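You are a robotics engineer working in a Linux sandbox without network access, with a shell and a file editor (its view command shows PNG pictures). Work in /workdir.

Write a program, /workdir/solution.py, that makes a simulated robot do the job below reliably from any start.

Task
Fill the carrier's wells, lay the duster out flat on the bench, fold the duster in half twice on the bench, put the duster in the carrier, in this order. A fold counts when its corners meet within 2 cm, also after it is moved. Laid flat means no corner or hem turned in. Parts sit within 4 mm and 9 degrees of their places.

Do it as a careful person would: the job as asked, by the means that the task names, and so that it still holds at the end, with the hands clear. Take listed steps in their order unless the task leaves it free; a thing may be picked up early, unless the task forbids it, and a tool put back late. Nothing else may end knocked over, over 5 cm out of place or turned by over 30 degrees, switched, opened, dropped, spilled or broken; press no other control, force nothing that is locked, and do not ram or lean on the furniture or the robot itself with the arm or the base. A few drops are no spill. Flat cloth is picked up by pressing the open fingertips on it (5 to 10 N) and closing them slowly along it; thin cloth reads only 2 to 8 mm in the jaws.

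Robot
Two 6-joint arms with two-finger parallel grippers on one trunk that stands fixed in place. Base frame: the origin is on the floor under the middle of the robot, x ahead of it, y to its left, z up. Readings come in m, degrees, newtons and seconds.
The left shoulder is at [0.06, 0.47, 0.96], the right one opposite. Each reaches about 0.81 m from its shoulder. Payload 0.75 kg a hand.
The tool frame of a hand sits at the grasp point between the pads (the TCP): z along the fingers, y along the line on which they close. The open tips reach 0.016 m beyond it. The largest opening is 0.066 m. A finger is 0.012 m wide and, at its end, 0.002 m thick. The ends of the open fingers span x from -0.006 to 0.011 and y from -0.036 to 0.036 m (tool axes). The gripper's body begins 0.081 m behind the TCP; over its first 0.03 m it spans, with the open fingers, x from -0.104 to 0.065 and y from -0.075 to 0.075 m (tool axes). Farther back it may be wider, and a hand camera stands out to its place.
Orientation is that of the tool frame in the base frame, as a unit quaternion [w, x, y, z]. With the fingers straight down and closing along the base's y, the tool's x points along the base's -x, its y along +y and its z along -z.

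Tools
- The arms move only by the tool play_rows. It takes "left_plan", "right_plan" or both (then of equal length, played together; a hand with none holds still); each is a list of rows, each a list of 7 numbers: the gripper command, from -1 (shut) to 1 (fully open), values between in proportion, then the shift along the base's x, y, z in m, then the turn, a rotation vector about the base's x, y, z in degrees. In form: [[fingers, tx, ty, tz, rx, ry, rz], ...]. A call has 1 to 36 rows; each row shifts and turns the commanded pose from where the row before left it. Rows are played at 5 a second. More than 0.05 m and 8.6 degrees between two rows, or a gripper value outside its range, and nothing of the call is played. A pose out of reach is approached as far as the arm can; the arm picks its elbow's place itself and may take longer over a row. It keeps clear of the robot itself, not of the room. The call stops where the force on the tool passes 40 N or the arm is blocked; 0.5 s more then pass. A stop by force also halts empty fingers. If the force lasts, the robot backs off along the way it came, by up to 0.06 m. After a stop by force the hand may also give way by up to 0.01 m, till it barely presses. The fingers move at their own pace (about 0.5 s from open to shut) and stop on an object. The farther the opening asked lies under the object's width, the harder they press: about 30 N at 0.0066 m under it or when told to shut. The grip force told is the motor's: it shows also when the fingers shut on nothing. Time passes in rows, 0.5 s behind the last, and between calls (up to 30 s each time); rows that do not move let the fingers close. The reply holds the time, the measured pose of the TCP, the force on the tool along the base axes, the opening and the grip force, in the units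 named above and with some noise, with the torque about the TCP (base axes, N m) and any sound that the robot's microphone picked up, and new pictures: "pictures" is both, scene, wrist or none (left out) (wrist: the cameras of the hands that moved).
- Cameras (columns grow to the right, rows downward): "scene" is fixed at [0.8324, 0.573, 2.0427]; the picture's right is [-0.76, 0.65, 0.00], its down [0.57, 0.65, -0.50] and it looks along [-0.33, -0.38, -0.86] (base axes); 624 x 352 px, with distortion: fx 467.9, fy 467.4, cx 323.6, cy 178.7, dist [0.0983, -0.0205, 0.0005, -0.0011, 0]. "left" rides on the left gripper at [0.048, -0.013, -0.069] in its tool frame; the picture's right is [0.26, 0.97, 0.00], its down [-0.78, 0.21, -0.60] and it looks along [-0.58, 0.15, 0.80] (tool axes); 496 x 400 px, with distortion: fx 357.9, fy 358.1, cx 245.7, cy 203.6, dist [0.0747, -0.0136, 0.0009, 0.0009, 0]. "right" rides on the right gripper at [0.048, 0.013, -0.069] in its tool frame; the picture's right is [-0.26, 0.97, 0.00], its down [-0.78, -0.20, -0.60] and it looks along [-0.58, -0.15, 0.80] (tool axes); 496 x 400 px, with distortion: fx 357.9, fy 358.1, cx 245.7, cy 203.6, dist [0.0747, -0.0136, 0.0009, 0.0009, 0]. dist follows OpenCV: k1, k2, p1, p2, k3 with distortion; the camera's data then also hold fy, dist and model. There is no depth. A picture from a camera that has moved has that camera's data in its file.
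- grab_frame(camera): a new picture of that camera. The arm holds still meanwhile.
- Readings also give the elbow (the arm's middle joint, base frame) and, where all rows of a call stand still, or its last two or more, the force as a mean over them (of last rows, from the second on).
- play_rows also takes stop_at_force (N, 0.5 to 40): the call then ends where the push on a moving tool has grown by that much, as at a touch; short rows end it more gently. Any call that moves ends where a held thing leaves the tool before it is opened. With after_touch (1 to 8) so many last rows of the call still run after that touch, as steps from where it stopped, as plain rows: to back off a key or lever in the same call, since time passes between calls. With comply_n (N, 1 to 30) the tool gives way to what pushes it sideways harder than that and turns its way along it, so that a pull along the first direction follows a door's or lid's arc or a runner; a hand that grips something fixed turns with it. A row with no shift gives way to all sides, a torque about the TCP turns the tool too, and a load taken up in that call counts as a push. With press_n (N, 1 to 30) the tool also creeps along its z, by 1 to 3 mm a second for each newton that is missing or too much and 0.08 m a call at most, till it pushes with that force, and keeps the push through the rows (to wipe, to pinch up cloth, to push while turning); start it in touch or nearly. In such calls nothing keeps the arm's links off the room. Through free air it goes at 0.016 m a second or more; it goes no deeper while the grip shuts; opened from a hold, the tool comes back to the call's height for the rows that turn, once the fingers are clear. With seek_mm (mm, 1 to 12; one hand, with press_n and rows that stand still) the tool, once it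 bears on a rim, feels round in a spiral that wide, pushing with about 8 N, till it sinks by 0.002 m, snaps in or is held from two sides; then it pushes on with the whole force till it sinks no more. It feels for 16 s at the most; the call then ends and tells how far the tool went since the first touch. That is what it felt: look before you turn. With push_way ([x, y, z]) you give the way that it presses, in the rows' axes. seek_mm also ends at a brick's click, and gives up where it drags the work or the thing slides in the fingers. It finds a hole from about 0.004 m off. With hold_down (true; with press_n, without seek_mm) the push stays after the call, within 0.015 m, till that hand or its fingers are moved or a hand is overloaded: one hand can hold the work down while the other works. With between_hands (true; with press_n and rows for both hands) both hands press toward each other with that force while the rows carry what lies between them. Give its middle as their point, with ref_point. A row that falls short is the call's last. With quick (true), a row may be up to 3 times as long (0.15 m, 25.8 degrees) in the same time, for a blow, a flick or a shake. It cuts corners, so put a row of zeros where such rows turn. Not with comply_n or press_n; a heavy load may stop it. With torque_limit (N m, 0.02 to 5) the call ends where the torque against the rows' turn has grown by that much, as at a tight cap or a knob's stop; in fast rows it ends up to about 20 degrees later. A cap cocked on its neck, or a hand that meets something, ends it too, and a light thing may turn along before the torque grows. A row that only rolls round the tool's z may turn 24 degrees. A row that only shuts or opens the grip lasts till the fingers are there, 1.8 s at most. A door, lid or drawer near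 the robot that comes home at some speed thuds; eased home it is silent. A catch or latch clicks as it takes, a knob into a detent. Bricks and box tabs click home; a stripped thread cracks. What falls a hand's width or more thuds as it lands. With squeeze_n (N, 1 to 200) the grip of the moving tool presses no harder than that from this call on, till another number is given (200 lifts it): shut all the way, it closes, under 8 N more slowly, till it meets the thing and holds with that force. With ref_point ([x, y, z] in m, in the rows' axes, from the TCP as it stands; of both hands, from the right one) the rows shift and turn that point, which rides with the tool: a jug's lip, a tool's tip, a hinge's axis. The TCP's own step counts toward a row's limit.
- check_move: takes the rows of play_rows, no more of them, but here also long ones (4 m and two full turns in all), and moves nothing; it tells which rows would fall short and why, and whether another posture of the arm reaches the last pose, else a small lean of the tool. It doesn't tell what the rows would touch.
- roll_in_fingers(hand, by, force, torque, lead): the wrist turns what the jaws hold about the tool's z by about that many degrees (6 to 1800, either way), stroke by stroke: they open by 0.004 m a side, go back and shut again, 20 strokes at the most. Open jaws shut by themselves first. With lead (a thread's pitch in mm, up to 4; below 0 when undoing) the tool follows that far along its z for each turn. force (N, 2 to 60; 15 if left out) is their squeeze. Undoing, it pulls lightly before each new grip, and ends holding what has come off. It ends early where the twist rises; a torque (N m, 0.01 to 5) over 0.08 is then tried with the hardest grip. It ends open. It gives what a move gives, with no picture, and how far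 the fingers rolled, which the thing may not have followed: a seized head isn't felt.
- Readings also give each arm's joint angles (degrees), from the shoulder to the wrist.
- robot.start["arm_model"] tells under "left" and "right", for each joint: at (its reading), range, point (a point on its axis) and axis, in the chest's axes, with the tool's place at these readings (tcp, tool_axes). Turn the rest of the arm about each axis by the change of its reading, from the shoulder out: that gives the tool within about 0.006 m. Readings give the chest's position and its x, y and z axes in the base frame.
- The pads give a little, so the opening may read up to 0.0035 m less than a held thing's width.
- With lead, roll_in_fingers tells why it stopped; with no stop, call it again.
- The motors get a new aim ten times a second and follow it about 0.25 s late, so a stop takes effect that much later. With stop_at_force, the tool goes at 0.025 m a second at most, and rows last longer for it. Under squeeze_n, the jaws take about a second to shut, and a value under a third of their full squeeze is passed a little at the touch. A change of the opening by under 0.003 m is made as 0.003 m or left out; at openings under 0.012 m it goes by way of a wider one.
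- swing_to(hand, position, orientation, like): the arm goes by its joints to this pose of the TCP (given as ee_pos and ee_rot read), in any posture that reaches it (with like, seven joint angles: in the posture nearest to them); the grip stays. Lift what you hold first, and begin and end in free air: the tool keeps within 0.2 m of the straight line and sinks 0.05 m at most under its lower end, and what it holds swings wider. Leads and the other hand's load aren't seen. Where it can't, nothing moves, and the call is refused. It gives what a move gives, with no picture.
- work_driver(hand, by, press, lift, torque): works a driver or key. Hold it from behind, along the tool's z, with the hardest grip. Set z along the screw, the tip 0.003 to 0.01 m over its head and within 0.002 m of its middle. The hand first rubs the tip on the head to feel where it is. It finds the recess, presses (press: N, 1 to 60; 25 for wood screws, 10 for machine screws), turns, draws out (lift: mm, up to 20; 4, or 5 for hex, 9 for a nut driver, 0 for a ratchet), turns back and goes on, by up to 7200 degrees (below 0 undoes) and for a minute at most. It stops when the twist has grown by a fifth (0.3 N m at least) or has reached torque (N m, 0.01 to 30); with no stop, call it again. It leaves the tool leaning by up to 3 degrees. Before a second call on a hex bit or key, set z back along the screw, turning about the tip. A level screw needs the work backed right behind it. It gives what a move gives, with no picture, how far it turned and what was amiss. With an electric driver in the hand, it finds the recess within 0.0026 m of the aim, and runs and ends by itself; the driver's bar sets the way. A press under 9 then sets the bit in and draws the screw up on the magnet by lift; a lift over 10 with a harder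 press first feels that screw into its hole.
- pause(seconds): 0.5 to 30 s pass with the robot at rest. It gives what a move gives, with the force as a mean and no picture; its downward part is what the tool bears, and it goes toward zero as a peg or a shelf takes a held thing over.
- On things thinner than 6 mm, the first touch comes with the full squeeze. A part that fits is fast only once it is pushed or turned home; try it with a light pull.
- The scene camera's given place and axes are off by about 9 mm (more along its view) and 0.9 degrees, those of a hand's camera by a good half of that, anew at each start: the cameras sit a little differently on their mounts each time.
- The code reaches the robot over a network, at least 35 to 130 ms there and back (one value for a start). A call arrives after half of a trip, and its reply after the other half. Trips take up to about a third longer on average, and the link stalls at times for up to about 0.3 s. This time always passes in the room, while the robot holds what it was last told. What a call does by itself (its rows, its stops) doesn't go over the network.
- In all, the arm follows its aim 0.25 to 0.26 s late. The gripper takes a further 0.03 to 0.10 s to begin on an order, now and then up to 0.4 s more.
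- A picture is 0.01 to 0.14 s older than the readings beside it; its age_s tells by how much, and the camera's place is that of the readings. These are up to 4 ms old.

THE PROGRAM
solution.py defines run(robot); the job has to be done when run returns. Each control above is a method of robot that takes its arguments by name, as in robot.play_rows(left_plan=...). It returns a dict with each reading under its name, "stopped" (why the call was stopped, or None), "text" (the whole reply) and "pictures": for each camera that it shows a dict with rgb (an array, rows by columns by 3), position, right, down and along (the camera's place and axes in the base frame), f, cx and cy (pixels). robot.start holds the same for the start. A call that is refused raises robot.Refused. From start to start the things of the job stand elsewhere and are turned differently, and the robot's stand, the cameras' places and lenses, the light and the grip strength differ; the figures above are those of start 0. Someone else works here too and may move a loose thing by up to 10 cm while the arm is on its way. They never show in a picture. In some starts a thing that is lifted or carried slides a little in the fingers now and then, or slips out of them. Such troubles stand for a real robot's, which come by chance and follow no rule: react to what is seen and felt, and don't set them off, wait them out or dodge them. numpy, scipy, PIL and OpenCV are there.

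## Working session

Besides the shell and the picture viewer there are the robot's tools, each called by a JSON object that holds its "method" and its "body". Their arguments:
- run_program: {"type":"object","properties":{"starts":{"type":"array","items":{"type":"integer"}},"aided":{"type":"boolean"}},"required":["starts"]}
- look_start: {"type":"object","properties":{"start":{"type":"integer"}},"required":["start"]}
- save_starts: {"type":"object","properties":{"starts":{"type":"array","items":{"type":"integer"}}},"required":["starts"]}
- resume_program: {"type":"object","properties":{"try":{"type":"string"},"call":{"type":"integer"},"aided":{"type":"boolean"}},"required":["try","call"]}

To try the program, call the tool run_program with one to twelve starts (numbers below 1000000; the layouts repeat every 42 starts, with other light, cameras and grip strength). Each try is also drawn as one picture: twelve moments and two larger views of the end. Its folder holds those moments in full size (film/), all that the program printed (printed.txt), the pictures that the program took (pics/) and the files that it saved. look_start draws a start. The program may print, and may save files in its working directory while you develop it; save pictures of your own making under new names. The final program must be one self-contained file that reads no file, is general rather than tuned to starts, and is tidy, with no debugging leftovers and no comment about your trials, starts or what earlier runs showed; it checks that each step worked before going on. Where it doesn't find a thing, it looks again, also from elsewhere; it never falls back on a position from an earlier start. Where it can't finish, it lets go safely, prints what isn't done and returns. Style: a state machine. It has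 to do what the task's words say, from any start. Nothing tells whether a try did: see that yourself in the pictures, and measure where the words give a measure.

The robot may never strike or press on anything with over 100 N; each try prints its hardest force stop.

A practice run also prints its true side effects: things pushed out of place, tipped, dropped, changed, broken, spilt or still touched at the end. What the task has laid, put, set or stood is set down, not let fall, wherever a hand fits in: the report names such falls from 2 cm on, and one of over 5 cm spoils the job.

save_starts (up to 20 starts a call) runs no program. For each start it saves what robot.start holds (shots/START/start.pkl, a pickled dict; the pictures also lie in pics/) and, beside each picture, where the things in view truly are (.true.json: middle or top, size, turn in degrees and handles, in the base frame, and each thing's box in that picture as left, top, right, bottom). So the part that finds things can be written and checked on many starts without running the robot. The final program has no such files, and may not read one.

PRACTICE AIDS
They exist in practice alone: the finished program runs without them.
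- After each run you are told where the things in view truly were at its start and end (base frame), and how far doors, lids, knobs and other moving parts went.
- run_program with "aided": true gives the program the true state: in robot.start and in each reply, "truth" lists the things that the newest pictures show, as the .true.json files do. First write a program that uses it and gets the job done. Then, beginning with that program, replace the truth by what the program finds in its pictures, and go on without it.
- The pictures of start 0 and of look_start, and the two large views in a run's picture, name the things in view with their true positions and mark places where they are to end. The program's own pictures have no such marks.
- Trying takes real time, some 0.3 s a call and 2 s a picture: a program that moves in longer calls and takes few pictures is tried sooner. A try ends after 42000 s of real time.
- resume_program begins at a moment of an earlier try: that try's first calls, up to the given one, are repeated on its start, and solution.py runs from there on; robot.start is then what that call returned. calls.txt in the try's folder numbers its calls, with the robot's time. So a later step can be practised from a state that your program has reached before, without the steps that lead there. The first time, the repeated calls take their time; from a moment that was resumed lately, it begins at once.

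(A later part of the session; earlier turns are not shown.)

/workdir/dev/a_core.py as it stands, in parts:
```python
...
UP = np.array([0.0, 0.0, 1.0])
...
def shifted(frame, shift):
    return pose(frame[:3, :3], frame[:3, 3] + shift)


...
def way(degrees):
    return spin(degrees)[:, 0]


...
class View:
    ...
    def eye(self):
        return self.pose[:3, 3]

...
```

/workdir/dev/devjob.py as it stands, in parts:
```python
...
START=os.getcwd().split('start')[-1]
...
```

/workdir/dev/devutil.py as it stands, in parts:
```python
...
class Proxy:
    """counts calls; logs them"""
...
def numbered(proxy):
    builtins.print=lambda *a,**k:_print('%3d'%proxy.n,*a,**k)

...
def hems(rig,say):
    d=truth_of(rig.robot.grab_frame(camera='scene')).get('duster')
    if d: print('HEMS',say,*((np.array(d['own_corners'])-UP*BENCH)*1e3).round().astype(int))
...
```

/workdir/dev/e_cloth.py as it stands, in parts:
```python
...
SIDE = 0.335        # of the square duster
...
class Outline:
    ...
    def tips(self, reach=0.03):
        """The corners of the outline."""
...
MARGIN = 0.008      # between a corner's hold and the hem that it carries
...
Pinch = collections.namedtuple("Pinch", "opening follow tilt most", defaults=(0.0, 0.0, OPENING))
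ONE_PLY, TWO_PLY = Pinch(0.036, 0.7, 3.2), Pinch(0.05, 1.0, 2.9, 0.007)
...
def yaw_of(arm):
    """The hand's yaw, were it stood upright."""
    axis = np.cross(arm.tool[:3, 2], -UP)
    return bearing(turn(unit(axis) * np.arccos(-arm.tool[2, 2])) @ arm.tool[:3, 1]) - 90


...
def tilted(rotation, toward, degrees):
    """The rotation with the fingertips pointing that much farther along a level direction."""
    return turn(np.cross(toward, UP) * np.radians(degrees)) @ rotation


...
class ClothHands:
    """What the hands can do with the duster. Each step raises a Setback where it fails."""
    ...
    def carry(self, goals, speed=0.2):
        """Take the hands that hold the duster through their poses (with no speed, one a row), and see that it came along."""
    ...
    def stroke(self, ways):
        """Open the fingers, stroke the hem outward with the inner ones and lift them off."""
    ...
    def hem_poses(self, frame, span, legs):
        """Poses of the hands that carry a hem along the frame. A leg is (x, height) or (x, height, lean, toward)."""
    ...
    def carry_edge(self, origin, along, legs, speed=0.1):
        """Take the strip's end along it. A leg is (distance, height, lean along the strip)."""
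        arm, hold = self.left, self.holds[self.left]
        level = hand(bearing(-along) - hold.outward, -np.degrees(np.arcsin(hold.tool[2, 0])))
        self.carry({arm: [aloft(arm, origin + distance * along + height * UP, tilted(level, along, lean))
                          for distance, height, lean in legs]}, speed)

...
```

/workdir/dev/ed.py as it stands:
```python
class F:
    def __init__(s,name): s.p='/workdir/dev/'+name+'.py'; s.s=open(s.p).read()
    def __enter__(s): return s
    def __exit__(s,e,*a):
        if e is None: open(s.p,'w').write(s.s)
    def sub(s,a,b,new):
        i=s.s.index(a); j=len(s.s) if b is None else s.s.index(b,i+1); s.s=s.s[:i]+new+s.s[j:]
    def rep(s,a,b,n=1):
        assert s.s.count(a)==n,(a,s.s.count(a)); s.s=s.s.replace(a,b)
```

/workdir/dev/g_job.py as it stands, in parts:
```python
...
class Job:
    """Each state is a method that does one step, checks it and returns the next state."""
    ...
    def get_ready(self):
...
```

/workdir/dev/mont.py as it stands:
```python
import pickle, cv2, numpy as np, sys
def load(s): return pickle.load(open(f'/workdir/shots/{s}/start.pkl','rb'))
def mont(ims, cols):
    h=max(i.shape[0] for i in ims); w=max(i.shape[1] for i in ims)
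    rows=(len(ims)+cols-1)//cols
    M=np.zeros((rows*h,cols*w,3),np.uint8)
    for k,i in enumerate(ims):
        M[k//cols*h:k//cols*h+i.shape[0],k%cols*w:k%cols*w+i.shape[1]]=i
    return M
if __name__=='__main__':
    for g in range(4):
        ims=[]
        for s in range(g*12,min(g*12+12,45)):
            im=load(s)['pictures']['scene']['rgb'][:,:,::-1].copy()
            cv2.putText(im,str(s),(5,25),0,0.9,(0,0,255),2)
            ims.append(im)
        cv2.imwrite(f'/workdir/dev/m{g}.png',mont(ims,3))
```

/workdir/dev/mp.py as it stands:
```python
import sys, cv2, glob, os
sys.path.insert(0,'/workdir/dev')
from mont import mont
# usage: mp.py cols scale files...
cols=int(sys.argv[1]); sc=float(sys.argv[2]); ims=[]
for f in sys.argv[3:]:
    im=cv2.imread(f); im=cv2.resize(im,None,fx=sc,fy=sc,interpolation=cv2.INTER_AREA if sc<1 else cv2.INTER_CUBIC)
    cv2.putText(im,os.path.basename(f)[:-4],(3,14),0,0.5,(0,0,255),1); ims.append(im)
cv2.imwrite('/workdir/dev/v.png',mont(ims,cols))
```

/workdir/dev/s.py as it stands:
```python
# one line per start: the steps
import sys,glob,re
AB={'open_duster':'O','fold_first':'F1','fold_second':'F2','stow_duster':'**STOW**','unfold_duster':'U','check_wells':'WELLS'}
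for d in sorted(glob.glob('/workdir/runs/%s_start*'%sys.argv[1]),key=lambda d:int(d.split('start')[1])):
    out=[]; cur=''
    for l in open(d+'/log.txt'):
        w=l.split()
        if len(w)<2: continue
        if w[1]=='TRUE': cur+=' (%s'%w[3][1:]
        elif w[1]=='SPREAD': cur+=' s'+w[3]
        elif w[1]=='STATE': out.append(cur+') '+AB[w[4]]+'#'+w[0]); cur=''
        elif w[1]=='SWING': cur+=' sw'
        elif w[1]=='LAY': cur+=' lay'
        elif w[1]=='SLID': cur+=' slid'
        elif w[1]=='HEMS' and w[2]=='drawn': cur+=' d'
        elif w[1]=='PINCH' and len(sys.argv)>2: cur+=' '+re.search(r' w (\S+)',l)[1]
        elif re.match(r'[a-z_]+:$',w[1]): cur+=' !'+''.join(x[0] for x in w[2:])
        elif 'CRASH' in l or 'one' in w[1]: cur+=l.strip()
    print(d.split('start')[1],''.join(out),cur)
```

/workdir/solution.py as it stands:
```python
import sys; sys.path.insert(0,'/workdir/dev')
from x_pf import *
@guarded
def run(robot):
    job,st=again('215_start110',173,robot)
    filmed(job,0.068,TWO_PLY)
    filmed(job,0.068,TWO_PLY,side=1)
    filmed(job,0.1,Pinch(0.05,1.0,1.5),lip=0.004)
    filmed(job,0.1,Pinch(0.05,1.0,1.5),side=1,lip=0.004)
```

```bash
cd /workdir/dev; awk '$1>=47 && $1<=70' ../runs/215_start119/log.txt | grep -v "SHAPE\|TRUE" | cut -c1-150 | head -8; ls ../runs/215_start119/views | head -30 | tr '\n' ' '; python3 mp.py 4 0.8 ../runs/215_start119/top_0047* ../runs/215_start115/top_0047* ../runs/215_start120/top_0045* ../runs/215_start114/top_0045*; grep -n "def carrier_solids" -A12 *.py | cut -c1-170; grep -n "def hand_points" -A10 *.py | cut -c1-190; grep -n "def clearance" -A10 *.py | cut -c1-190; awk '$1>=45 && $1<=70' ../runs/215_start114/log.txt | grep -v "SHAPE\|TRUE" | cut -c1-130 | head -14
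```

```text
 47 STATE folds None open_duster t=96
 47    CHOICE 3.3 (67, 93, None)
 56    PINCH r t=113 tip [ 0.408 -0.001  0.766] lean 6 str 0.93 F [ 0.1  1.5 -3.5] w 2.3  
 64    PINCH l t=125 tip [0.611 0.141 0.757] lean 25 str 0.90 F [ 6.  -3.1 -2.5] w 1.9  
 65    carried r t=126 tip [0.41  0.    0.837] lean 8 str 0.93 F [ 0.5  1.7 -2.9] w 2.5 miss [-2. -2. -1.] 
 65    carried l t=126 tip [0.613 0.139 0.827] lean 25 str 0.92 F [ 0.4 -0.5 -4. ] w 1.9 miss [-2.  2. -0.] 
 66    carried r t=129 tip [0.358 0.013 1.123] lean 33 str 0.94 F [ 1.   0.4 -2.3] w 2.3 miss [-5. -2. -3.] 
 66    carried l t=129 tip [0.383 0.248 1.134] lean 7 str 0.90 F [-0.3 -0.4 -2.5] w 1.9 miss [ -6.   4. -14.] 
004_r.pkl 006_r.pkl 008_r.pkl 010_r.pkl 012_r.pkl 014_r.pkl 016_r.pkl 018_r.pkl 021_l.pkl 023_l.pkl 025_l.pkl 027_l.pkl 029_l.pkl 031_l.pkl 035_l.pkl 037_l.pkl 045_l.pkl 047_l.pkl 050_r.pkl 058_l.pkl 083_l.pkl 085_l.pkl 087_l.pkl 089_l.pkl 092_r.pkl 100_l.pkl 120_l.pkl 122_l.pkl 124_l.pkl 127_r.pkl c_parts.py:28:def carrier_solids(carrier):
c_parts.py-29-    """The deck and the walls with their handles."""
c_parts.py-30-    boxes = [((0, -0.112), (0.112, 0.068, DECK / 2))]
c_parts.py-31-    for side in (1, -1):
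c_parts.py-32-        boxes += [((side * 0.11, 0), (0.003, 0.18, 0.016)), ((0, side * 0.178), (0.112, 0.003, 0.016)),
c_parts.py-33-                  ((0, side * 0.188), (0.055, 0.013, 0.017))]
c_parts.py-34-    return [(carrier @ pose(position=(x, y, 0)), np.array(half), 0.0) for (x, y), half in boxes]
c_parts.py-35-
c_parts.py-36-
c_parts.py-37-def clearance(points, solids):
c_parts.py-38-    least = points[:, 2].min() - BENCH
c_parts.py-39-    for frame, half, radius in solids:
c_parts.py-40-        beyond = abs(apply(inverse(frame), points) - UP * half[2]) - half
c_parts.py:11:def hand_points(opening):
c_parts.py-12-    """Points on the fingers, the camera and the front of the gripper's body, in the tool frame."""
c_parts.py-13-    fingers = [(x, side * y, TIP[2] - back) for back in np.arange(0, 0.1, 0.008) for side in (1, -1)
c_parts.py-14-               for x in np.linspace(-0.004 - 0.313 * back, 0.01 + 0.222 * back, 4)
c_parts.py-15-               for y in np.linspace(opening / 2, opening / 2 + 0.003 + 0.37 * back, 3)]
c_parts.py-16-    body = [(x, y, z) for x in np.linspace(-0.104, 0.065, 12) for y in np.linspace(-0.075, 0.075, 11)
c_parts.py-17-            for z in (-0.081, -0.111) if abs(x) < 0.05 or abs(y) < 0.035]
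c_parts.py-18-    camera = [(x, y, -0.066) for x in (0.035, 0.05, 0.065) for y in (-0.03, -0.015, 0, 0.015, 0.03)]
c_parts.py-19-    return np.array(fingers + body + camera)
c_parts.py-20-
c_parts.py-21-
c_parts.py:37:def clearance(points, solids):
c_parts.py-38-    least = points[:, 2].min() - BENCH
c_parts.py-39-    for frame, half, radius in solids:
c_parts.py-40-        beyond = abs(apply(inverse(frame), points) - UP * half[2]) - half
c_parts.py-41-        sideways = length(np.maximum(beyond[:, :2], 0)) + np.minimum(beyond[:, :2].max(1), 0) - radius
c_parts.py-42-        least = min(least, np.maximum(sideways, beyond[:, 2]).min())
c_parts.py-43-    return least
c_parts.py-44-
c_parts.py-45-
c_parts.py-46-def backed(tool, distance):
c_parts.py-47-    return shifted(tool, -distance * tool[:3, 2])
 45 STATE folds None open_duster t=94
 45    CHOICE 3.4 (69, 93, None)
 54    PINCH r t=112 tip [0.412 0.014 0.766] lean 10 str 0.94 F [ 0.2  1.  -3.3] w 2.5  
 62    PINCH l t=125 tip [0.603 0.183 0.76 ] lean 16 str 0.92 F [ 2.7 -1.9 -4.1] w 1.6  
 63    carried r t=126 tip [0.413 0.018 0.838] lean 15 str 0.92 F [ 7.4  9.6 -1.2] w 2.5 miss [-0. -4. -0.] 
 63    carried l t=126 tip [0.604 0.181 0.832] lean 15 str 0.93 F [ 0.3 -0.1 -3.7] w 1.6 miss [-1.  2. -1.] 
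 64    STOP row 11 (left hand): the held thing left the tool; the commanded pose is now the
 65    carried r t=129 tip [0.358 0.025 1.12 ] lean 33 str 0.94 F [2.1  3.59 2.28] w 2.7 miss [-4. -7.  0.] slipped
 65    carried l t=129 tip [0.361 0.263 1.129] lean 5 str 0.86 F [-0.26  0.4  -0.24] w 0.0 miss [-6.  3. -9.] slipped
 65 open_duster: the duster slipped out of the fingers
 68    carried r t=142 tip [0.34  0.021 0.76 ] lean 3 str 0.92 F [-5.6 -7.7  0.5] w 2.5 miss [5. 8. 5.] 
```

View /workdir/dev/v.png

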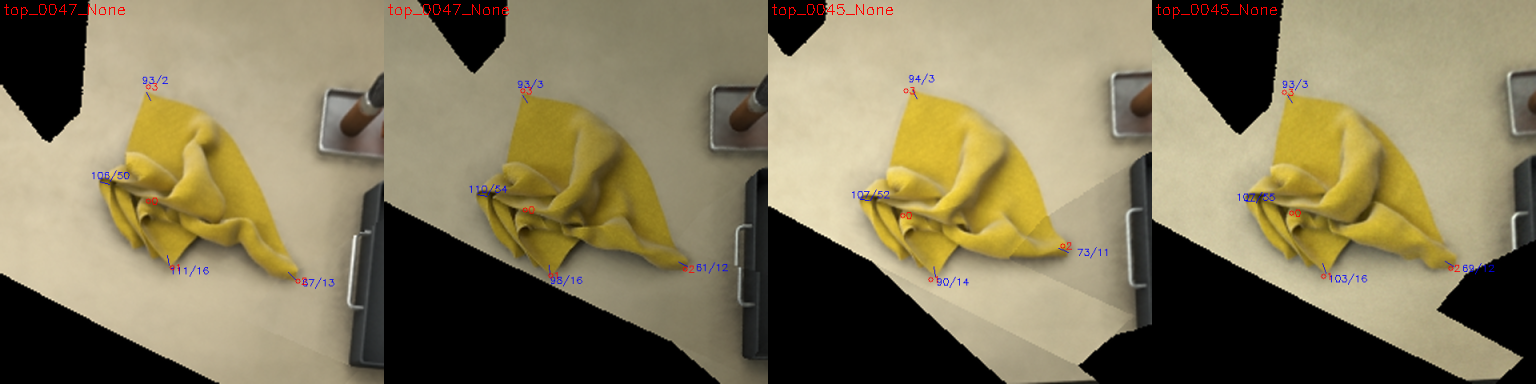

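```bash
cd /workdir/dev; cat > /tmp/e.py <<'EOF'
from ed import F
with F('e_cloth') as f:
    f.rep("if self.area < 0.45 * SIDE ** 2 or len(self.tips()) < 2:","if self.area < 0.4 * SIDE ** 2 or len(self.tips()) < 2:")
    f.sub('''        """Set the held hem down along the frame's y axis''','''    def hang_up''','''        """Set the held hem down along the frame's y axis, drawn straight, so that its corners fall outward.

        A corner that stands up between the fingers is stroked flat; one that is doubled down springs out by itself."""
        doubled = {arm: arm.width > DOUBLED for arm in self.holds}
        for x, height, stretch, speed in ((MARGIN + 0.02, 0.04, 0, 0.1), (MARGIN, 0.014, 0.012, 0.06)):
            self.carry({arm: self.hem_poses(shifted(frame, -stretch / 2 * frame[:3, 1]), span + stretch,
                                            [(x, height + 0.008, -20, 90) if doubled[arm] else (x, height, 25, 90)])[arm]
                        for arm in doubled}, speed)
        self.stroke({arm: way(yaw_of(arm) + hold.outward) * (not doubled[arm]) for arm, hold in self.holds.items()}, SINK)
        self.holds.clear()

''')
    f.rep("def stroke(self, ways):","def stroke(self, ways, sink=0.003):")
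    f.rep("arm.tip + out * outward - UP * 0.003,","arm.tip + out * outward - UP * sink,")
    f.rep("HELD = 0.0008       # least opening of fingers that hold cloth\n","HELD = 0.0008       # least opening of fingers that hold cloth\nDOUBLED = 0.00205   # the same for two layers\nSINK = 0.003\n")
    f.rep("        left = left + dragged\n","        left = left + dragged\n        goal = left + (0.004 * ahead - 0.003 * along) * (arm.width > 2 * DOUBLED)\n")
    f.rep("self.carry_edge(left, along,","self.carry_edge(goal, along,",2)
EOF
PYTHONPATH=. python3 /tmp/e.py; grep -n "^def turn" -A4 a_core.py; grep -n "^def unit" -A3 a_core.py; cat > sol_cycle.py <<'EOF'
import sys; sys.path.insert(0,'/workdir/dev')
from devjob import *
import e_cloth, random
Job.stow_duster=Job.unfold_duster
real=ClothHands.fold_strip; real1=Job.fold_first
rnd=random.Random(int(START)); K=[int(START)]; ONE=ONE_PLY
def fold_strip(self,corners):
    K[0]+=1; o,h=(0.053,0.057)[K[0]%2],(0.068,0.077)[K[0]//2%2]
    e_cloth.TWO_PLY=Pinch(o,1.0,2.6,0.02); e_cloth.END_HOLD=h
    print('VARIANT',o,h); hems(self.rig,'strip')
    r=real(self,corners); hems(self.rig,'packet'); return r
ClothHands.fold_strip=fold_strip
def fold_first(self):
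    o,s=rnd.choice((0.031,0.036)),rnd.choice((0.003,-0.001)); print('ONEPLY',o,s)
    e_cloth.ONE_PLY=Pinch(o,0.7,3.2); e_cloth.SINK=s
    try: return real1(self)
    finally: e_cloth.ONE_PLY=ONE
Job.fold_first=fold_first
@guarded
def run(robot):
    job=Job(Proxy(robot)); numbered(job.rig.robot); job.patience=720
    job.get_ready(); job.waiting=[]
    job.run(job.resume)
EOF
cp sol_cycle.py ../solution.py; python3 -c "
from devjob import *
print(tilted(np.eye(3),np.zeros(3),8))"
```

```text
22:def turn(vector):
23-    """Rotation matrix of a rotation vector (radians)."""
24-    return cv2.Rodrigues(np.asarray(vector, float))[0]
25-
26-
27:def turn_of(matrix):
28-    """Rotation vector (radians) of a rotation matrix."""
29-    return Rotation.from_matrix(matrix).as_rotvec()
30-
31-
70:def unit(vector):
71-    return vector / np.maximum(length(vector), 1e-12)[..., None]
72-
73-
[[1. 0. 0.]
 [0. 1. 0.]
 [0. 0. 1.]]
```

{"method": "run_program", "body": {"starts": [126,127,128,129,130,131,132,133,134,135,136,137], "aided": true}}

```text
start 126: the program ran to its end; ended at 745 s after 463 calls; force stops 0; side effects: none; picture: runs/217_start126/film.png
truly, at the start (base frame, m): screen spray middle [0.606, -0.273, 0.796], turned -85.0 degrees; contact cleaner middle [0.595, -0.144, 0.791], turned -85.0 degrees; dusting brush middle [0.585, -0.019, 0.784], turned -85.0 degrees; heat paste middle [0.612, -0.338, 0.767], turned -85.0 degrees; solder dispenser middle [0.601, -0.208, 0.775], turned -85.0 degrees; fuse pack middle [0.59, -0.079, 0.77], turned -85.0 degrees; duster middle [0.475, 0.264, 0.761], its own corners [[0.448, 0.268, 0.741], [0.4, 0.195, 0.761], [0.602, 0.248, 0.741], [0.502, 0.372, 0.742]], 24% lying open; bench top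 [0.594, -0.099, 0.74], turned -85.0 degrees; carrier top [0.409, -0.129, 0.744], turned -85.0 degrees; house-call carrier middle [0.414, -0.194, 0.757], turned -85.0 degrees; long steel tray middle [0.598, -0.178, 0.746], turned -85.0 degrees
truly, at the end (base frame, m): screen spray middle [0.606, -0.273, 0.796], turned -85.0 degrees; contact cleaner middle [0.595, -0.144, 0.791], turned -85.0 degrees; dusting brush middle [0.585, -0.019, 0.784], turned -85.0 degrees; heat paste middle [0.612, -0.338, 0.767], turned -85.0 degrees; solder dispenser middle [0.601, -0.208, 0.775], turned -85.0 degrees; fuse pack middle [0.59, -0.079, 0.77], turned -85.0 degrees; duster middle [0.366, 0.236, 0.742], its own corners [[0.292, 0.401, 0.744], [0.288, 0.068, 0.741], [0.286, 0.074, 0.741], [0.293, 0.409, 0.741]], 51% lying open; carrier top [0.409, -0.129, 0.744], turned -85.0 degrees; folded blue t-shirt middle [0.522, -0.591, 0.769], turned -84.0 degrees; folded blue t-shirt middle [0.529, -0.597, 0.749], turned -87.0 degrees; house-call carrier middle [0.414, -0.194, 0.757], turned -85.0 degrees

start 127: the program ran to its end; ended at 733 s after 428 calls; force stops 0; side effects: none; picture: runs/217_start127/film.png
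truly, at the start (base frame, m): screen spray middle [0.57, -0.365, 0.796], turned -93.0 degrees; contact cleaner middle [0.578, -0.236, 0.791], turned -93.0 degrees; dusting brush middle [0.585, -0.111, 0.784], turned -93.0 degrees; heat paste middle [0.566, -0.43, 0.767], turned -93.0 degrees; solder dispenser middle [0.574, -0.301, 0.775], turned -93.0 degrees; fuse pack middle [0.581, -0.171, 0.77], turned -93.0 degrees; duster middle [0.51, 0.17, 0.761], its own corners [[0.484, 0.178, 0.741], [0.426, 0.112, 0.761], [0.634, 0.136, 0.741], [0.552, 0.273, 0.742]], 24% lying open; bench top [0.577, -0.206, 0.74], turned -93.0 degrees; carrier top [0.389, -0.21, 0.744], turned -93.0 degrees; house-call carrier middle [0.385, -0.275, 0.757], turned -93.0 degrees; long steel tray middle [0.575, -0.271, 0.746], turned -93.0 degrees
truly, at the end (base frame, m): screen spray middle [0.57, -0.369, 0.796], turned -94.0 degrees; contact cleaner middle [0.578, -0.239, 0.791], turned -94.0 degrees; dusting brush middle [0.592, -0.118, 0.784], turned -92.0 degrees; heat paste middle [0.566, -0.434, 0.767], turned -94.0 degrees; solder dispenser middle [0.574, -0.304, 0.775], turned -94.0 degrees; fuse pack middle [0.582, -0.174, 0.77], turned -94.0 degrees; duster middle [0.593, 0.159, 0.749], its own corners [[0.426, 0.034, 0.747], [0.61, 0.153, 0.743], [0.761, 0.318, 0.748], [0.579, 0.133, 0.741]], 39% lying open; carrier top [0.389, -0.21, 0.744], turned -93.0 degrees; blue plug middle [0.354, 0.593, 0.746], turned -93.0 degrees; white plug middle [0.354, 0.648, 0.746], turned -93.0 degrees; folded blue t-shirt middle [0.436, -0.683, 0.769], turned -92.0 degrees; blue lead middle [0.485, 0.584, 0.743]; yellow plug middle [0.366, 0.703, 0.746], turned -93.0 degrees; folded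 blue t-shirt middle [0.442, -0.691, 0.749], turned -95.0 degrees; house-call carrier middle [0.385, -0.275, 0.757], turned -93.0 degrees; white lead middle [0.488, 0.639, 0.743]

start 128: the program ran to its end; ended at 730 s after 424 calls; force stops 0; side effects: none; picture: runs/217_start128/film.png
truly, at the start (base frame, m): screen spray middle [0.577, -0.402, 0.796], turned -94.0 degrees; contact cleaner middle [0.586, -0.273, 0.791], turned -94.0 degrees; dusting brush middle [0.594, -0.148, 0.784], turned -94.0 degrees; heat paste middle [0.573, -0.467, 0.767], turned -94.0 degrees; solder dispenser middle [0.582, -0.337, 0.775], turned -94.0 degrees; fuse pack middle [0.59, -0.208, 0.77], turned -94.0 degrees; duster middle [0.523, 0.147, 0.761], its own corners [[0.498, 0.156, 0.741], [0.438, 0.092, 0.761], [0.646, 0.11, 0.741], [0.568, 0.249, 0.742]], 24% lying open; carrier top [0.392, -0.229, 0.744], turned -95.0 degrees; folded blue t-shirt middle [0.426, -0.703, 0.769], turned -94.0 degrees; folded blue t-shirt middle [0.432, -0.711, 0.749], turned -96.0 degrees
truly, at the end (base frame, m): screen spray middle [0.577, -0.402, 0.796], turned -94.0 degrees; contact cleaner middle [0.586, -0.273, 0.791], turned -94.0 degrees; dusting brush middle [0.594, -0.148, 0.784], turned -94.0 degrees; heat paste middle [0.573, -0.467, 0.767], turned -94.0 degrees; solder dispenser middle [0.582, -0.337, 0.775], turned -94.0 degrees; fuse pack middle [0.59, -0.208, 0.77], turned -94.0 degrees; duster middle [0.48, 0.155, 0.743], its own corners [[0.658, 0.228, 0.745], [0.355, 0.346, 0.753], [0.285, 0.029, 0.742], [0.609, -0.033, 0.746]], 90% lying open; carrier top [0.392, -0.229, 0.744], turned -95.0 degrees; blue plug middle [0.379, 0.575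, 0.746], turned -95.0 degrees; folded blue t-shirt middle [0.426, -0.703, 0.769], turned -94.0 degrees; house-call carrier middle [0.386, -0.294, 0.757], turned -95.0 degrees; folded blue t-shirt middle [0.432, -0.711, 0.749], turned -96.0 degrees; long steel tray middle [0.584, -0.307, 0.746], turned -94.0 degrees

start 129: the program ran to its end; ended at 776 s after 433 calls; force stops 1, the hardest at 52 N; side effects: none; picture: runs/217_start129/film.png
truly, at the start (base frame, m): screen spray middle [0.518, -0.439, 0.796], turned -95.0 degrees; contact cleaner middle [0.529, -0.309, 0.791], turned -95.0 degrees; dusting brush middle [0.539, -0.185, 0.784], turned -95.0 degrees; heat paste middle [0.512, -0.504, 0.767], turned -95.0 degrees; solder dispenser middle [0.523, -0.374, 0.775], turned -95.0 degrees; fuse pack middle [0.534, -0.245, 0.77], turned -95.0 degrees; duster middle [0.478, 0.112, 0.761], its own corners [[0.453, 0.121, 0.741], [0.393, 0.057, 0.761], [0.601, 0.076, 0.741], [0.523, 0.215, 0.742]], 24% lying open; bench top [0.535, -0.265, 0.74], turned -95.0 degrees; carrier top [0.347, -0.264, 0.744], turned -95.0 degrees; house-call carrier middle [0.342, -0.329, 0.757], turned -95.0 degrees; long steel tray middle [0.526, -0.344, 0.746], turned -95.0 degrees
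truly, at the end (base frame, m): screen spray middle [0.518, -0.439, 0.796], turned -95.0 degrees; contact cleaner middle [0.529, -0.309, 0.791], turned -95.0 degrees; dusting brush middle [0.539, -0.185, 0.784], turned -95.0 degrees; heat paste middle [0.512, -0.504, 0.767], turned -95.0 degrees; solder dispenser middle [0.523, -0.374, 0.775], turned -95.0 degrees; fuse pack middle [0.534, -0.245, 0.77], turned -95.0 degrees; duster middle [0.405, 0.191, 0.742], its own corners [[0.342, 0.368, 0.741], [0.308, 0.036, 0.741], [0.307, 0.039, 0.751], [0.349, 0.364, 0.749]], 52% lying open; bench top [0.535, -0.265, 0.74], turned -95.0 degrees; carrier top [0.347, -0.264, 0.744], turned -95.0 degrees; blue plug middle [0.334, 0.54, 0.746], turned -95.0 degrees; blue lead middle [0.464, 0.528, 0.743]; house-call carrier middle [0.342, -0.329, 0.757], turned -95.0 degrees; folded blue t-shirt middle [0.382, -0.738, 0.769], turned -94.0 degrees; folded blue t-shirt middle [0.388, -0.746, 0.749], turned -96.0 degrees; long steel tray middle [0.526, -0.344, 0.746], turned -95.0 degrees

start 130: the program ran to its end; ended at 738 s after 438 calls; force stops 0; side effects: none; picture: runs/217_start130/film.png
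truly, at the start (base frame, m): screen spray middle [0.566, -0.35, 0.796], turned -93.0 degrees; contact cleaner middle [0.574, -0.22, 0.791], turned -93.0 degrees; dusting brush middle [0.581, -0.095, 0.784], turned -93.0 degrees; heat paste middle [0.562, -0.415, 0.767], turned -93.0 degrees; solder dispenser middle [0.57, -0.285, 0.775], turned -93.0 degrees; fuse pack middle [0.578, -0.155, 0.77], turned -93.0 degrees; duster middle [0.5, 0.22, 0.761], its own corners [[0.475, 0.227, 0.741], [0.417, 0.161, 0.761], [0.624, 0.187, 0.741], [0.542, 0.324, 0.742]], 24% lying open; house-call carrier middle [0.379, -0.226, 0.757], turned -93.0 degrees; long steel tray middle [0.572, -0.255, 0.746], turned -93.0 degrees; folded blue t-shirt middle [0.434, -0.634, 0.769], turned -92.0 degrees; folded blue t-shirt middle [0.44, -0.641, 0.749], turned -94.0 degrees
truly, at the end (base frame, m): screen spray middle [0.566, -0.35, 0.796], turned -93.0 degrees; contact cleaner middle [0.574, -0.22, 0.791], turned -93.0 degrees; dusting brush middle [0.581, -0.095, 0.784], turned -93.0 degrees; heat paste middle [0.562, -0.415, 0.767], turned -93.0 degrees; solder dispenser middle [0.57, -0.285, 0.775], turned -93.0 degrees; fuse pack middle [0.578, -0.155, 0.77], turned -93.0 degrees; duster middle [0.529, 0.097, 0.748], its own corners [[0.606, 0.038, 0.746], [0.501, -0.052, 0.753], [0.39, 0.041, 0.743], [0.512, 0.27, 0.745]], 51% lying open; carrier top [0.382, -0.161, 0.744], turned -93.0 degrees; folded blue t-shirt middle [0.434, -0.634, 0.769], turned -92.0 degrees; folded blue t-shirt middle [0.44, -0.641, 0.749], turned -94.0 degrees; blue plug middle [0.341, 0.642, 0.746], turned -93.0 degrees; white plug middle [0.34, 0.697, 0.746], turned -93.0 degrees; blue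 lead middle [0.472, 0.634, 0.743]; white lead middle [0.474, 0.689, 0.743]; yellow plug middle [0.352, 0.751, 0.746], turned -93.0 degrees; house-call carrier middle [0.379, -0.226, 0.757], turned -93.0 degrees

start 131: the program ran to its end; ended at 732 s after 415 calls; force stops 0; side effects: none; picture: runs/217_start131/film.png
truly, at the start (base frame, m): screen spray middle [0.534, -0.347, 0.796], turned -98.0 degrees; contact cleaner middle [0.551, -0.218, 0.791], turned -98.0 degrees; dusting brush middle [0.567, -0.094, 0.784], turned -98.0 degrees; heat paste middle [0.525, -0.411, 0.767], turned -98.0 degrees; solder dispenser middle [0.542, -0.283, 0.775], turned -98.0 degrees; fuse pack middle [0.56, -0.154, 0.77], turned -98.0 degrees; duster middle [0.506, 0.203, 0.761], its own corners [[0.481, 0.213, 0.741], [0.419, 0.151, 0.761], [0.628, 0.162, 0.741], [0.555, 0.304, 0.742]], 24% lying open; carrier top [0.362, -0.169, 0.744], turned -97.0 degrees; folded blue t-shirt middle [0.381, -0.643, 0.769], turned -96.0 degrees; folded blue t-shirt middle [0.386, -0.651, 0.749], turned -98.0 degrees
truly, at the end (base frame, m): screen spray middle [0.534, -0.347, 0.796], turned -98.0 degrees; contact cleaner middle [0.551, -0.218, 0.791], turned -98.0 degrees; dusting brush middle [0.575, -0.093, 0.784], turned -102.0 degrees; heat paste middle [0.525, -0.411, 0.767], turned -98.0 degrees; solder dispenser middle [0.542, -0.283, 0.775], turned -98.0 degrees; fuse pack middle [0.56, -0.154, 0.77], turned -98.0 degrees; duster middle [0.392, 0.165, 0.742], its own corners [[0.322, 0.334, 0.755], [0.311, 0.009, 0.743], [0.309, 0.005, 0.741], [0.327, 0.334, 0.743]], 51% lying open; carrier top [0.362, -0.169, 0.744], turned -97.0 degrees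; folded blue t-shirt middle [0.381, -0.643, 0.769], turned -96.0 degrees; folded blue t-shirt middle [0.386, -0.651, 0.749], turned -98.0 degrees; house-call carrier middle [0.354, -0.233, 0.757], turned -97.0 degrees; long steel tray middle [0.546, -0.253, 0.746], turned -98.0 degrees

start 132: the program ran to its end; ended at 746 s after 460 calls; force stops 0; side effects: none; picture: runs/217_start132/film.png
truly, at the start (base frame, m): screen spray middle [0.598, -0.337, 0.796], turned -90.0 degrees; contact cleaner middle [0.599, -0.207, 0.791], turned -90.0 degrees; dusting brush middle [0.599, -0.082, 0.784], turned -90.0 degrees; heat paste middle [0.598, -0.402, 0.767], turned -90.0 degrees; solder dispenser middle [0.599, -0.272, 0.775], turned -90.0 degrees; fuse pack middle [0.599, -0.142, 0.77], turned -90.0 degrees; duster middle [0.522, 0.198, 0.761], its own corners [[0.497, 0.206, 0.741], [0.438, 0.141, 0.761], [0.646, 0.164, 0.741], [0.565, 0.301, 0.742]], 24% lying open; carrier top [0.398, -0.181, 0.744], turned -94.0 degrees; folded blue t-shirt middle [0.442, -0.654, 0.769], turned -92.0 degrees; folded blue t-shirt middle [0.448, -0.662, 0.749], turned -95.0 degrees
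truly, at the end (base frame, m): screen spray middle [0.599, -0.337, 0.796], turned -90.0 degrees; contact cleaner middle [0.599, -0.207, 0.791], turned -90.0 degrees; dusting brush middle [0.603, -0.088, 0.784], turned -85.0 degrees; heat paste middle [0.598, -0.402, 0.767], turned -90.0 degrees; solder dispenser middle [0.599, -0.272, 0.775], turned -90.0 degrees; fuse pack middle [0.599, -0.142, 0.77], turned -90.0 degrees; duster middle [0.451, 0.189, 0.744], its own corners [[0.301, 0.346, 0.741], [0.338, 0.018, 0.743], [0.438, 0.188, 0.747], [0.443, 0.242, 0.743]], 65% lying open; carrier top [0.398, -0.181, 0.744], turned -94.0 degrees; blue plug middle [0.369, 0.623, 0.746], turned -94.0 degrees; folded blue t-shirt middle [0.442, -0.654, 0.769], turned -92.0 degrees; white plug middle [0.37, 0.678, 0.746], turned -94.0 degrees; folded blue t-shirt middle [0.448, -0.662, 0.749], turned -95.0 degrees; blue lead middle [0.5, 0.613, 0.743]; yellow plug middle [0.382, 0.732, 0.746], turned -94.0 degrees; white lead middle [0.504, 0.668, 0.743]; house-call carrier middle [0.394, -0.246, 0.757], turned -94.0 degrees

start 133: the program ran to its end; ended at 735 s after 440 calls; force stops 0; side effects: none; picture: runs/217_start133/film.png
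truly, at the start (base frame, m): screen spray middle [0.597, -0.363, 0.796], turned -90.0 degrees; contact cleaner middle [0.598, -0.233, 0.791], turned -90.0 degrees; dusting brush middle [0.599, -0.108, 0.784], turned -90.0 degrees; heat paste middle [0.596, -0.428, 0.767], turned -90.0 degrees; solder dispenser middle [0.597, -0.298, 0.775], turned -90.0 degrees; fuse pack middle [0.598, -0.168, 0.77], turned -90.0 degrees; duster middle [0.518, 0.173, 0.761], its own corners [[0.492, 0.181, 0.741], [0.434, 0.116, 0.761], [0.642, 0.14, 0.741], [0.56, 0.277, 0.742]], 24% lying open; bench top [0.585, -0.202, 0.74], turned -93.0 degrees; carrier top [0.397, -0.207, 0.744], turned -93.0 degrees; house-call carrier middle [0.394, -0.271, 0.757], turned -93.0 degrees; long steel tray middle [0.598, -0.268, 0.746], turned -90.0 degrees
truly, at the end (base frame, m): screen spray middle [0.597, -0.363, 0.796], turned -90.0 degrees; contact cleaner middle [0.598, -0.233, 0.791], turned -90.0 degrees; dusting brush middle [0.599, -0.109, 0.784], turned -86.0 degrees; heat paste middle [0.596, -0.428, 0.767], turned -90.0 degrees; solder dispenser middle [0.597, -0.298, 0.775], turned -90.0 degrees; fuse pack middle [0.598, -0.168, 0.77], turned -90.0 degrees; duster middle [0.55, 0.197, 0.747], its own corners [[0.435, 0.136, 0.743], [0.458, 0.111, 0.754], [0.621, 0.262, 0.748], [0.578, 0.125, 0.741]], 37% lying open; carrier top [0.397, -0.207, 0.744], turned -93.0 degrees; blue plug middle [0.362, 0.597, 0.746], turned -93.0 degrees; white plug middle [0.361, 0.652, 0.746], turned -93.0 degrees; folded blue t-shirt middle [0.445, -0.679, 0.769], turned -92.0 degrees; blue lead middle [0.492, 0.588, 0.743]; yellow plug middle [0.373, 0.706, 0.746], turned -93.0 degrees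; folded blue t-shirt middle [0.451, -0.687, 0.749], turned -95.0 degrees; white lead middle [0.495, 0.643, 0.743]; house-call carrier middle [0.394, -0.271, 0.757], turned -93.0 degrees

start 134: the program ran to its end; ended at 742 s after 444 calls; force stops 0; side effects: none; picture: runs/217_start134/film.png
truly, at the start (base frame, m): screen spray middle [0.598, -0.262, 0.796], turned -87.0 degrees; contact cleaner middle [0.59, -0.132, 0.791], turned -87.0 degrees; dusting brush middle [0.583, -0.007, 0.784], turned -87.0 degrees; heat paste middle [0.602, -0.327, 0.767], turned -87.0 degrees; solder dispenser middle [0.594, -0.197, 0.775], turned -87.0 degrees; fuse pack middle [0.586, -0.067, 0.77], turned -87.0 degrees; duster middle [0.507, 0.261, 0.761], its own corners [[0.482, 0.269, 0.741], [0.424, 0.203, 0.761], [0.631, 0.228, 0.741], [0.549, 0.365, 0.742]], 24% lying open; carrier top [0.387, -0.119, 0.744], turned -93.0 degrees; folded blue t-shirt middle [0.436, -0.592, 0.769], turned -92.0 degrees; folded blue t-shirt middle [0.442, -0.6, 0.749], turned -95.0 degrees
truly, at the end (base frame, m): screen spray middle [0.598, -0.262, 0.796], turned -87.0 degrees; contact cleaner middle [0.59, -0.132, 0.791], turned -87.0 degrees; dusting brush middle [0.583, -0.007, 0.784], turned -87.0 degrees; heat paste middle [0.602, -0.327, 0.767], turned -87.0 degrees; solder dispenser middle [0.594, -0.197, 0.775], turned -87.0 degrees; fuse pack middle [0.586, -0.067, 0.77], turned -87.0 degrees; duster middle [0.388, 0.311, 0.747], its own corners [[0.313, 0.393, 0.741], [0.307, 0.387, 0.748], [0.31, 0.396, 0.742], [0.313, 0.386, 0.743]], 27% lying open; carrier top [0.387, -0.119, 0.744], turned -93.0 degrees; folded blue t-shirt middle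 [0.436, -0.592, 0.769], turned -92.0 degrees; folded blue t-shirt middle [0.442, -0.6, 0.749], turned -95.0 degrees; house-call carrier middle [0.384, -0.184, 0.757], turned -93.0 degrees

start 135: the program ran to its end; ended at 776 s after 448 calls; force stops 0; side effects: none; picture: runs/217_start135/film.png
truly, at the start (base frame, m): screen spray middle [0.525, -0.404, 0.796], turned -94.0 degrees; contact cleaner middle [0.535, -0.275, 0.791], turned -94.0 degrees; dusting brush middle [0.544, -0.15, 0.784], turned -94.0 degrees; heat paste middle [0.52, -0.469, 0.767], turned -94.0 degrees; solder dispenser middle [0.53, -0.34, 0.775], turned -94.0 degrees; fuse pack middle [0.54, -0.21, 0.77], turned -94.0 degrees; duster middle [0.48, 0.147, 0.761], its own corners [[0.455, 0.155, 0.741], [0.396, 0.09, 0.761], [0.603, 0.111, 0.741], [0.524, 0.25, 0.742]], 24% lying open; bench top [0.541, -0.23, 0.74], turned -94.0 degrees; carrier top [0.353, -0.231, 0.744], turned -94.0 degrees; house-call carrier middle [0.348, -0.296, 0.757], turned -94.0 degrees; long steel tray middle [0.532, -0.31, 0.746], turned -94.0 degrees
truly, at the end (base frame, m): screen spray middle [0.525, -0.404, 0.796], turned -94.0 degrees; contact cleaner middle [0.535, -0.275, 0.791], turned -94.0 degrees; dusting brush middle [0.544, -0.15, 0.784], turned -96.0 degrees; heat paste middle [0.52, -0.469, 0.767], turned -94.0 degrees; solder dispenser middle [0.53, -0.34, 0.775], turned -94.0 degrees; fuse pack middle [0.54, -0.21, 0.77], turned -94.0 degrees; duster middle [0.397, 0.186, 0.743], its own corners [[0.329, 0.349, 0.741], [0.322, 0.357, 0.748], [0.295, 0.036, 0.741], [0.33, 0.015, 0.741]], 53% lying open; carrier top [0.353, -0.231, 0.744], turned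 -94.0 degrees; blue plug middle [0.331, 0.573, 0.746], turned -94.0 degrees; white plug middle [0.332, 0.628, 0.746], turned -94.0 degrees; blue lead middle [0.462, 0.562, 0.743]; yellow plug middle [0.345, 0.682, 0.746], turned -94.0 degrees; folded blue t-shirt middle [0.392, -0.705, 0.769], turned -93.0 degrees; white lead middle [0.466, 0.616, 0.743]; house-call carrier middle [0.348, -0.296, 0.757], turned -94.0 degrees; folded blue t-shirt middle [0.398, -0.712, 0.749], turned -96.0 degrees

start 136: the program ran to its end; ended at 734 s after 421 calls; force stops 0; side effects: none; picture: runs/217_start136/film.png
truly, at the start (base frame, m): screen spray middle [0.514, -0.437, 0.796], turned -96.0 degrees; contact cleaner middle [0.527, -0.307, 0.791], turned -96.0 degrees; dusting brush middle [0.539, -0.183, 0.784], turned -96.0 degrees; heat paste middle [0.508, -0.501, 0.767], turned -96.0 degrees; solder dispenser middle [0.521, -0.372, 0.775], turned -96.0 degrees; fuse pack middle [0.534, -0.243, 0.77], turned -96.0 degrees; duster middle [0.482, 0.115, 0.761], its own corners [[0.457, 0.124, 0.741], [0.397, 0.061, 0.761], [0.605, 0.077, 0.741], [0.529, 0.217, 0.742]], 24% lying open; bench top [0.534, -0.263, 0.74], turned -96.0 degrees; carrier top [0.346, -0.259, 0.744], turned -96.0 degrees; house-call carrier middle [0.34, -0.324, 0.757], turned -96.0 degrees; long steel tray middle [0.524, -0.342, 0.746], turned -96.0 degrees
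truly, at the end (base frame, m): screen spray middle [0.514, -0.437, 0.796], turned -96.0 degrees; contact cleaner middle [0.527, -0.307, 0.791], turned -96.0 degrees; dusting brush middle [0.539, -0.183, 0.784], turned -96.0 degrees; heat paste middle [0.508, -0.501, 0.767], turned -96.0 degrees; solder dispenser middle [0.521, -0.372, 0.775], turned -96.0 degrees; fuse pack middle [0.534, -0.243, 0.77], turned -96.0 degrees; duster middle [0.466, 0.131, 0.741], its own corners [[0.318, 0.317, 0.743], [0.65, 0.277, 0.741], [0.609, -0.054, 0.748], [0.28, -0.009, 0.744]], 100% lying open; carrier top [0.346, -0.259, 0.744], turned -96.0 degrees; house-call carrier middle [0.34, -0.324, 0.757], turned -96.0 degrees; folded blue t-shirt middle [0.374, -0.734, 0.769], turned -94.0 degrees; folded blue t-shirt middle [0.38, -0.741, 0.749], turned -97.0 degrees; long steel tray middle [0.524, -0.342, 0.746], turned -96.0 degrees

start 137: the program ran to its end; ended at 748 s after 450 calls; force stops 0; side effects: none; picture: runs/217_start137/film.png
truly, at the start (base frame, m): screen spray middle [0.58, -0.371, 0.796], turned -89.0 degrees; contact cleaner middle [0.578, -0.241, 0.791], turned -89.0 degrees; dusting brush middle [0.575, -0.116, 0.784], turned -89.0 degrees; heat paste middle [0.581, -0.436, 0.767], turned -89.0 degrees; solder dispenser middle [0.579, -0.306, 0.775], turned -89.0 degrees; fuse pack middle [0.576, -0.176, 0.77], turned -89.0 degrees; duster middle [0.504, 0.181, 0.761], its own corners [[0.478, 0.189, 0.741], [0.42, 0.124, 0.761], [0.627, 0.146, 0.741], [0.547, 0.284, 0.742]], 24% lying open; carrier top [0.379, -0.198, 0.744], turned -94.0 degrees; folded blue t-shirt middle [0.421, -0.671, 0.769], turned -93.0 degrees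; folded blue t-shirt middle [0.427, -0.679, 0.749], turned -95.0 degrees
truly, at the end (base frame, m): screen spray middle [0.58, -0.373, 0.796], turned -89.0 degrees; contact cleaner middle [0.578, -0.243, 0.791], turned -89.0 degrees; dusting brush middle [0.833, 0.112, 0.755], turned 52.0 degrees; heat paste middle [0.581, -0.438, 0.767], turned -89.0 degrees; solder dispenser middle [0.579, -0.308, 0.775], turned -89.0 degrees; fuse pack middle [0.577, -0.178, 0.77], turned -89.0 degrees; duster middle [0.507, 0.238, 0.749], its own corners [[0.421, 0.376, 0.741], [0.373, 0.158, 0.742], [0.494, 0.262, 0.766], [0.571, 0.31, 0.759]], 39% lying open; carrier top [0.379, -0.198, 0.744], turned -94.0 degrees; folded blue t-shirt middle [0.421, -0.671, 0.769], turned -93.0 degrees; blue plug middle [0.352, 0.606, 0.746], turned -94.0 degrees; folded blue t-shirt middle [0.427, -0.679, 0.749], turned -95.0 degrees; blue lead middle [0.483, 0.596, 0.743]; house-call carrier middle [0.374, -0.262, 0.757], turned -94.0 degrees
```

```bash
cd /workdir/dev; python3 s.py 217 | cut -c1-460; python3 t72.py 217
```

```text
126  (.24) O#37 slid (.32) O#47 d lay (.72) O#93 sw (.0) F1#128 d s6 s0 (.51) F2#178 !alotdsb s5 s0 (.5) F2#208 slid s24 s0 (.51) F2#222 !alotdsb s4 s0 (.51) F2#254 !alotdsb s9 s0 (.5) F2#286 slid s7 s0 (.51) F2#300 !alotdsb s6 s0 (.51) F2#332 !alotdsb s7 s0 (.5) F2#364 slid s4 s0 (.51) F2#378 !alotdsb s13 s7 (.49) F2#410 slid s6 s9 (.51) F2#424 !alotdsb s12 s8 (.49) F2#456  slid
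127  (.24) O#35 slid (.32) O#45 d lay (.99) F1#99 d d sw !tdlhdnls (.99) F1#175 d d sw !tdlhdnls (.0) F1#249 d s11 s0 (.51) F2#298 (.25) U#324 (.37) U#338 (.38) U#362 (.42) O#379 slid (.38) O#389 slid (.35) O#401 slid (.39) O#411 slid (.36) O#421  slid
128  (.24) O#39 slid (.31) O#49 d lay (.98) F1#90 d s12 s54 (.51) U#139 (.32) U#164 (.36) O#177 d lay (.49) O#216 d lay (.68) O#262 slid (.51) O#272 d lay (.56) O#307 slid (.45) O#315 sw (.69) O#355 (.33) O#380 slid (.43) O#390  d lay
129  (.24) O#35 slid (.32) O#45 d lay (.99) F1#87 d s29 s6 (.5) F2#134 s20 (.26) U#162 (.37) U#176 (.33) U#198 (.39) O#213 d lay (.47) O#252 slid (.48) O#263 slid (.48) O#273 d lay (.7) O#314 d lay (.9) O#357 sw (.99) F1#394  d
130  (.24) O#35 slid (.33) O#43 d lay (.96) O#86 sw (.0) F1#121 d s28 s9 (.51) F2#171 slid s28 s9 (.5) F2#185 (.26) U#213 (.4) U#227 (.48) F1#241 d s45 (.51) U#287 (.35) U#301 (.44) U#325 slid (.5) O#335 d lay (.45) O#374 d lay (.68) O#419 !apotdioor (.68) O#431  slid
131  (.24) O#37 slid (.31) O#47 d lay (.96) O#90 sw (.99) F1#137 d s14 s12 (.51) F2#187 s12 s19 (.27) U#217 (.3) U#249 (.3) O#274 slid (.29) O#286 slid (.5) O#298 d lay (.84) O#340 sw (.98) F1#375  d
132  (.24) O#37 slid (.31) O#45 d lay (.99) F1#85 d d sw !tdlhdnls (.99) F1#155 d s13 s0 (.51) F2#204 s5 s15 (.27) U#234 (.39) U#250 (.46) F1#266 d d sw !tdlhdnls (.91) U#350 d lay (.0) F1#403 d (.54) U#449 
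133  (.24) O#37 slid (.31) O#45 d lay (.98) O#85 sw (.99) F1#132 d s15 s0 (.52) F2#181 s10 s23 (.26) U#211 (.41) U#225 (.48) F1#241 d d sw !tdlhdnls (.5) U#329 d lay (.39) O#364 slid (.36) O#375 d lay (.29) O#416 
134  (.24) O#35 slid (.31) O#45 d lay (.77) O#87 sw (.98) F1#124 d s7 s5 (.5) F2#171 slid s7 s4 (.53) F2#189 !alotdsb s6 s5 (.51) F2#221 s11 s14 (.27) U#253 (.37) U#278 (.42) U#294 sw (.99) F1#336 d d s6 s5 (.52) F2#404 slid s7 s4 (.53) F2#420 
135  (.24) O#37 slid (.32) O#47 d lay (.99) F1#98 d (.51) U#156 (.56) F1#172 d s7 s0 (.51) F2#223 s7 s14 (.26) U#253 (.35) U#289 (.22) U#303 (.4) O#318 slid (.46) O#328 slid (.44) O#338 !apotdioor (.46) O#361 slid (.47) O#373 sw (.99) F1#411  d
136  (.24) O#35 slid (.32) O#45 d lay (.0) F1#86 d s12 s13 (.52) F2#135 s9 s17 (.27) U#165 (.36) U#189 (.46) U#205 sw (.0) F1#248 d s3 s8 (.52) F2#297 s7 s17 (.27) U#327 (.36) U#341 (.39) U#365 (.46) O#380  sw
137  (.24) O#35 slid (.33) O#45 d lay !ahtctdwhu (.96) O#88 sw (.98) O#125 d lay (.99) F1#164 d d sw !tdlhdnls (.0) F1#230 d (.51) U#286 (.61) U#302 sw (.98) F1#339 d s10 s10 (.51) F2#385 s11 s11 (.26) U#415 (.36) U#429 
126 179 0.057 0.077 R [3 3 1] L [1 4 4] w 3.6 B 27
126 223 0.053 0.068 R [2 -1 1] L [2 3 3] w 3.6 B 32
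126 255 0.057 0.068 R [3 -1 2] L [2 2 3] w 2.7 B 26
126 301 0.053 0.077 R [5 -3 1] L [2 1 3] w 3.3 B 21
126 333 0.057 0.077 R [2 2 0] L [1 -1 3] w 2.4 B 28
126 379 0.053 0.068 R [1 -2 2] L [1 -1 3] w 3.3 B 44
126 425 0.057 0.068 R [0 5 0] L [-1 -7 3] w 2.7 B 31
127 299 0.053 0.068 R [17 8 3] L [-19 -3 6] w 3.1 3.1 B 0 max 28 [16 4 0] [16 2 13] [14 -9 23] [172 158 177 173 ] [-8 -6 -2 -12 ]
129 135 0.053 0.077 R [-1 13 14] L [-7 2 5] w 3.0 2.9 B 1 max 20 [-1 8 0] [10 -3 0] [12 2 14] [172 170 178 171 ] [-5 -9 -6 -8 ]
130 186 0.057 0.077 R [-2 14 0] L [4 3 15] w 7.9 3.6 B 6 max 19 [3 6 3] [12 1 14] [11 3 15] [169 163 167 175 ] [-3 -3 -1 -10 ]
131 188 0.053 0.068 R [-11 -11 6] L [7 6 16] w 2.2 2.2 B 0 max 18 [2 3 6] [0 -5 14] [-4 -4 17] [171 170 170 173 ] [-5 -2 -6 -7 ]
132 205 0.057 0.068 R [-10 -11 1] L [0 3 10] w 4.4 4.3 B 0 max 14 [-1 6 1] [-3 6 11] [6 3 12] [170 170 171 170 ] [-5 -2 -7 -7 ]
133 182 0.053 0.077 R [-13 -14 2] L [1 -3 4] w 4.4 3.7 B 2 max 19 [1 -1 2] [8 3 10] [-4 8 17] [171 170 173 174 ] [-5 0 -11 -8 ]
134 190 0.057 0.077 R [1 5 0] L [1 2 7] w 10.5 B 63
134 222 0.053 0.068 R [4 0 1] L [3 3 7] w 6.5 4.0 B 1 max 10 [2 1 1] [-1 6 2] [-6 -2 4] [171 170 174 169 ] [-3 -2 -9 -7 ]
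134 421 0.057 0.068 R [-1 7 8] L [2 -5 8] w 5.0 4.3 B 0
135 224 0.053 0.068 R [-2 6 5] L [-2 -1 2] w 4.9 4.6 B 0 max 9 [-2 -1 1] [-1 2 3] [1 -2 9] [174 171 168 169 ] [-5 -3 -4 -5 ]
136 136 0.057 0.068 R [2 -9 1] L [10 0 19] w 6.8 4.3 B 0 max 16 [8 2 14] [-4 4 14] [-7 2 14] [172 171 173 171 ] [-6 -3 -8 -5 ]
136 298 0.053 0.077 R [1 6 12] L [7 0 4] w 7.6 4.3 B 0 max 12 [6 0 1] [-2 2 2] [-4 -3 7] [174 171 169 168 ] [-4 -3 -4 -4 ]
137 386 0.053 0.077 R [-8 10 13] L [0 0 7] w 9.1 8.4 B 0 max 18 [5 7 4] [0 1 4] [6 -4 16] [174 171 163 172 ] [-5 -3 -3 -6 ]
```

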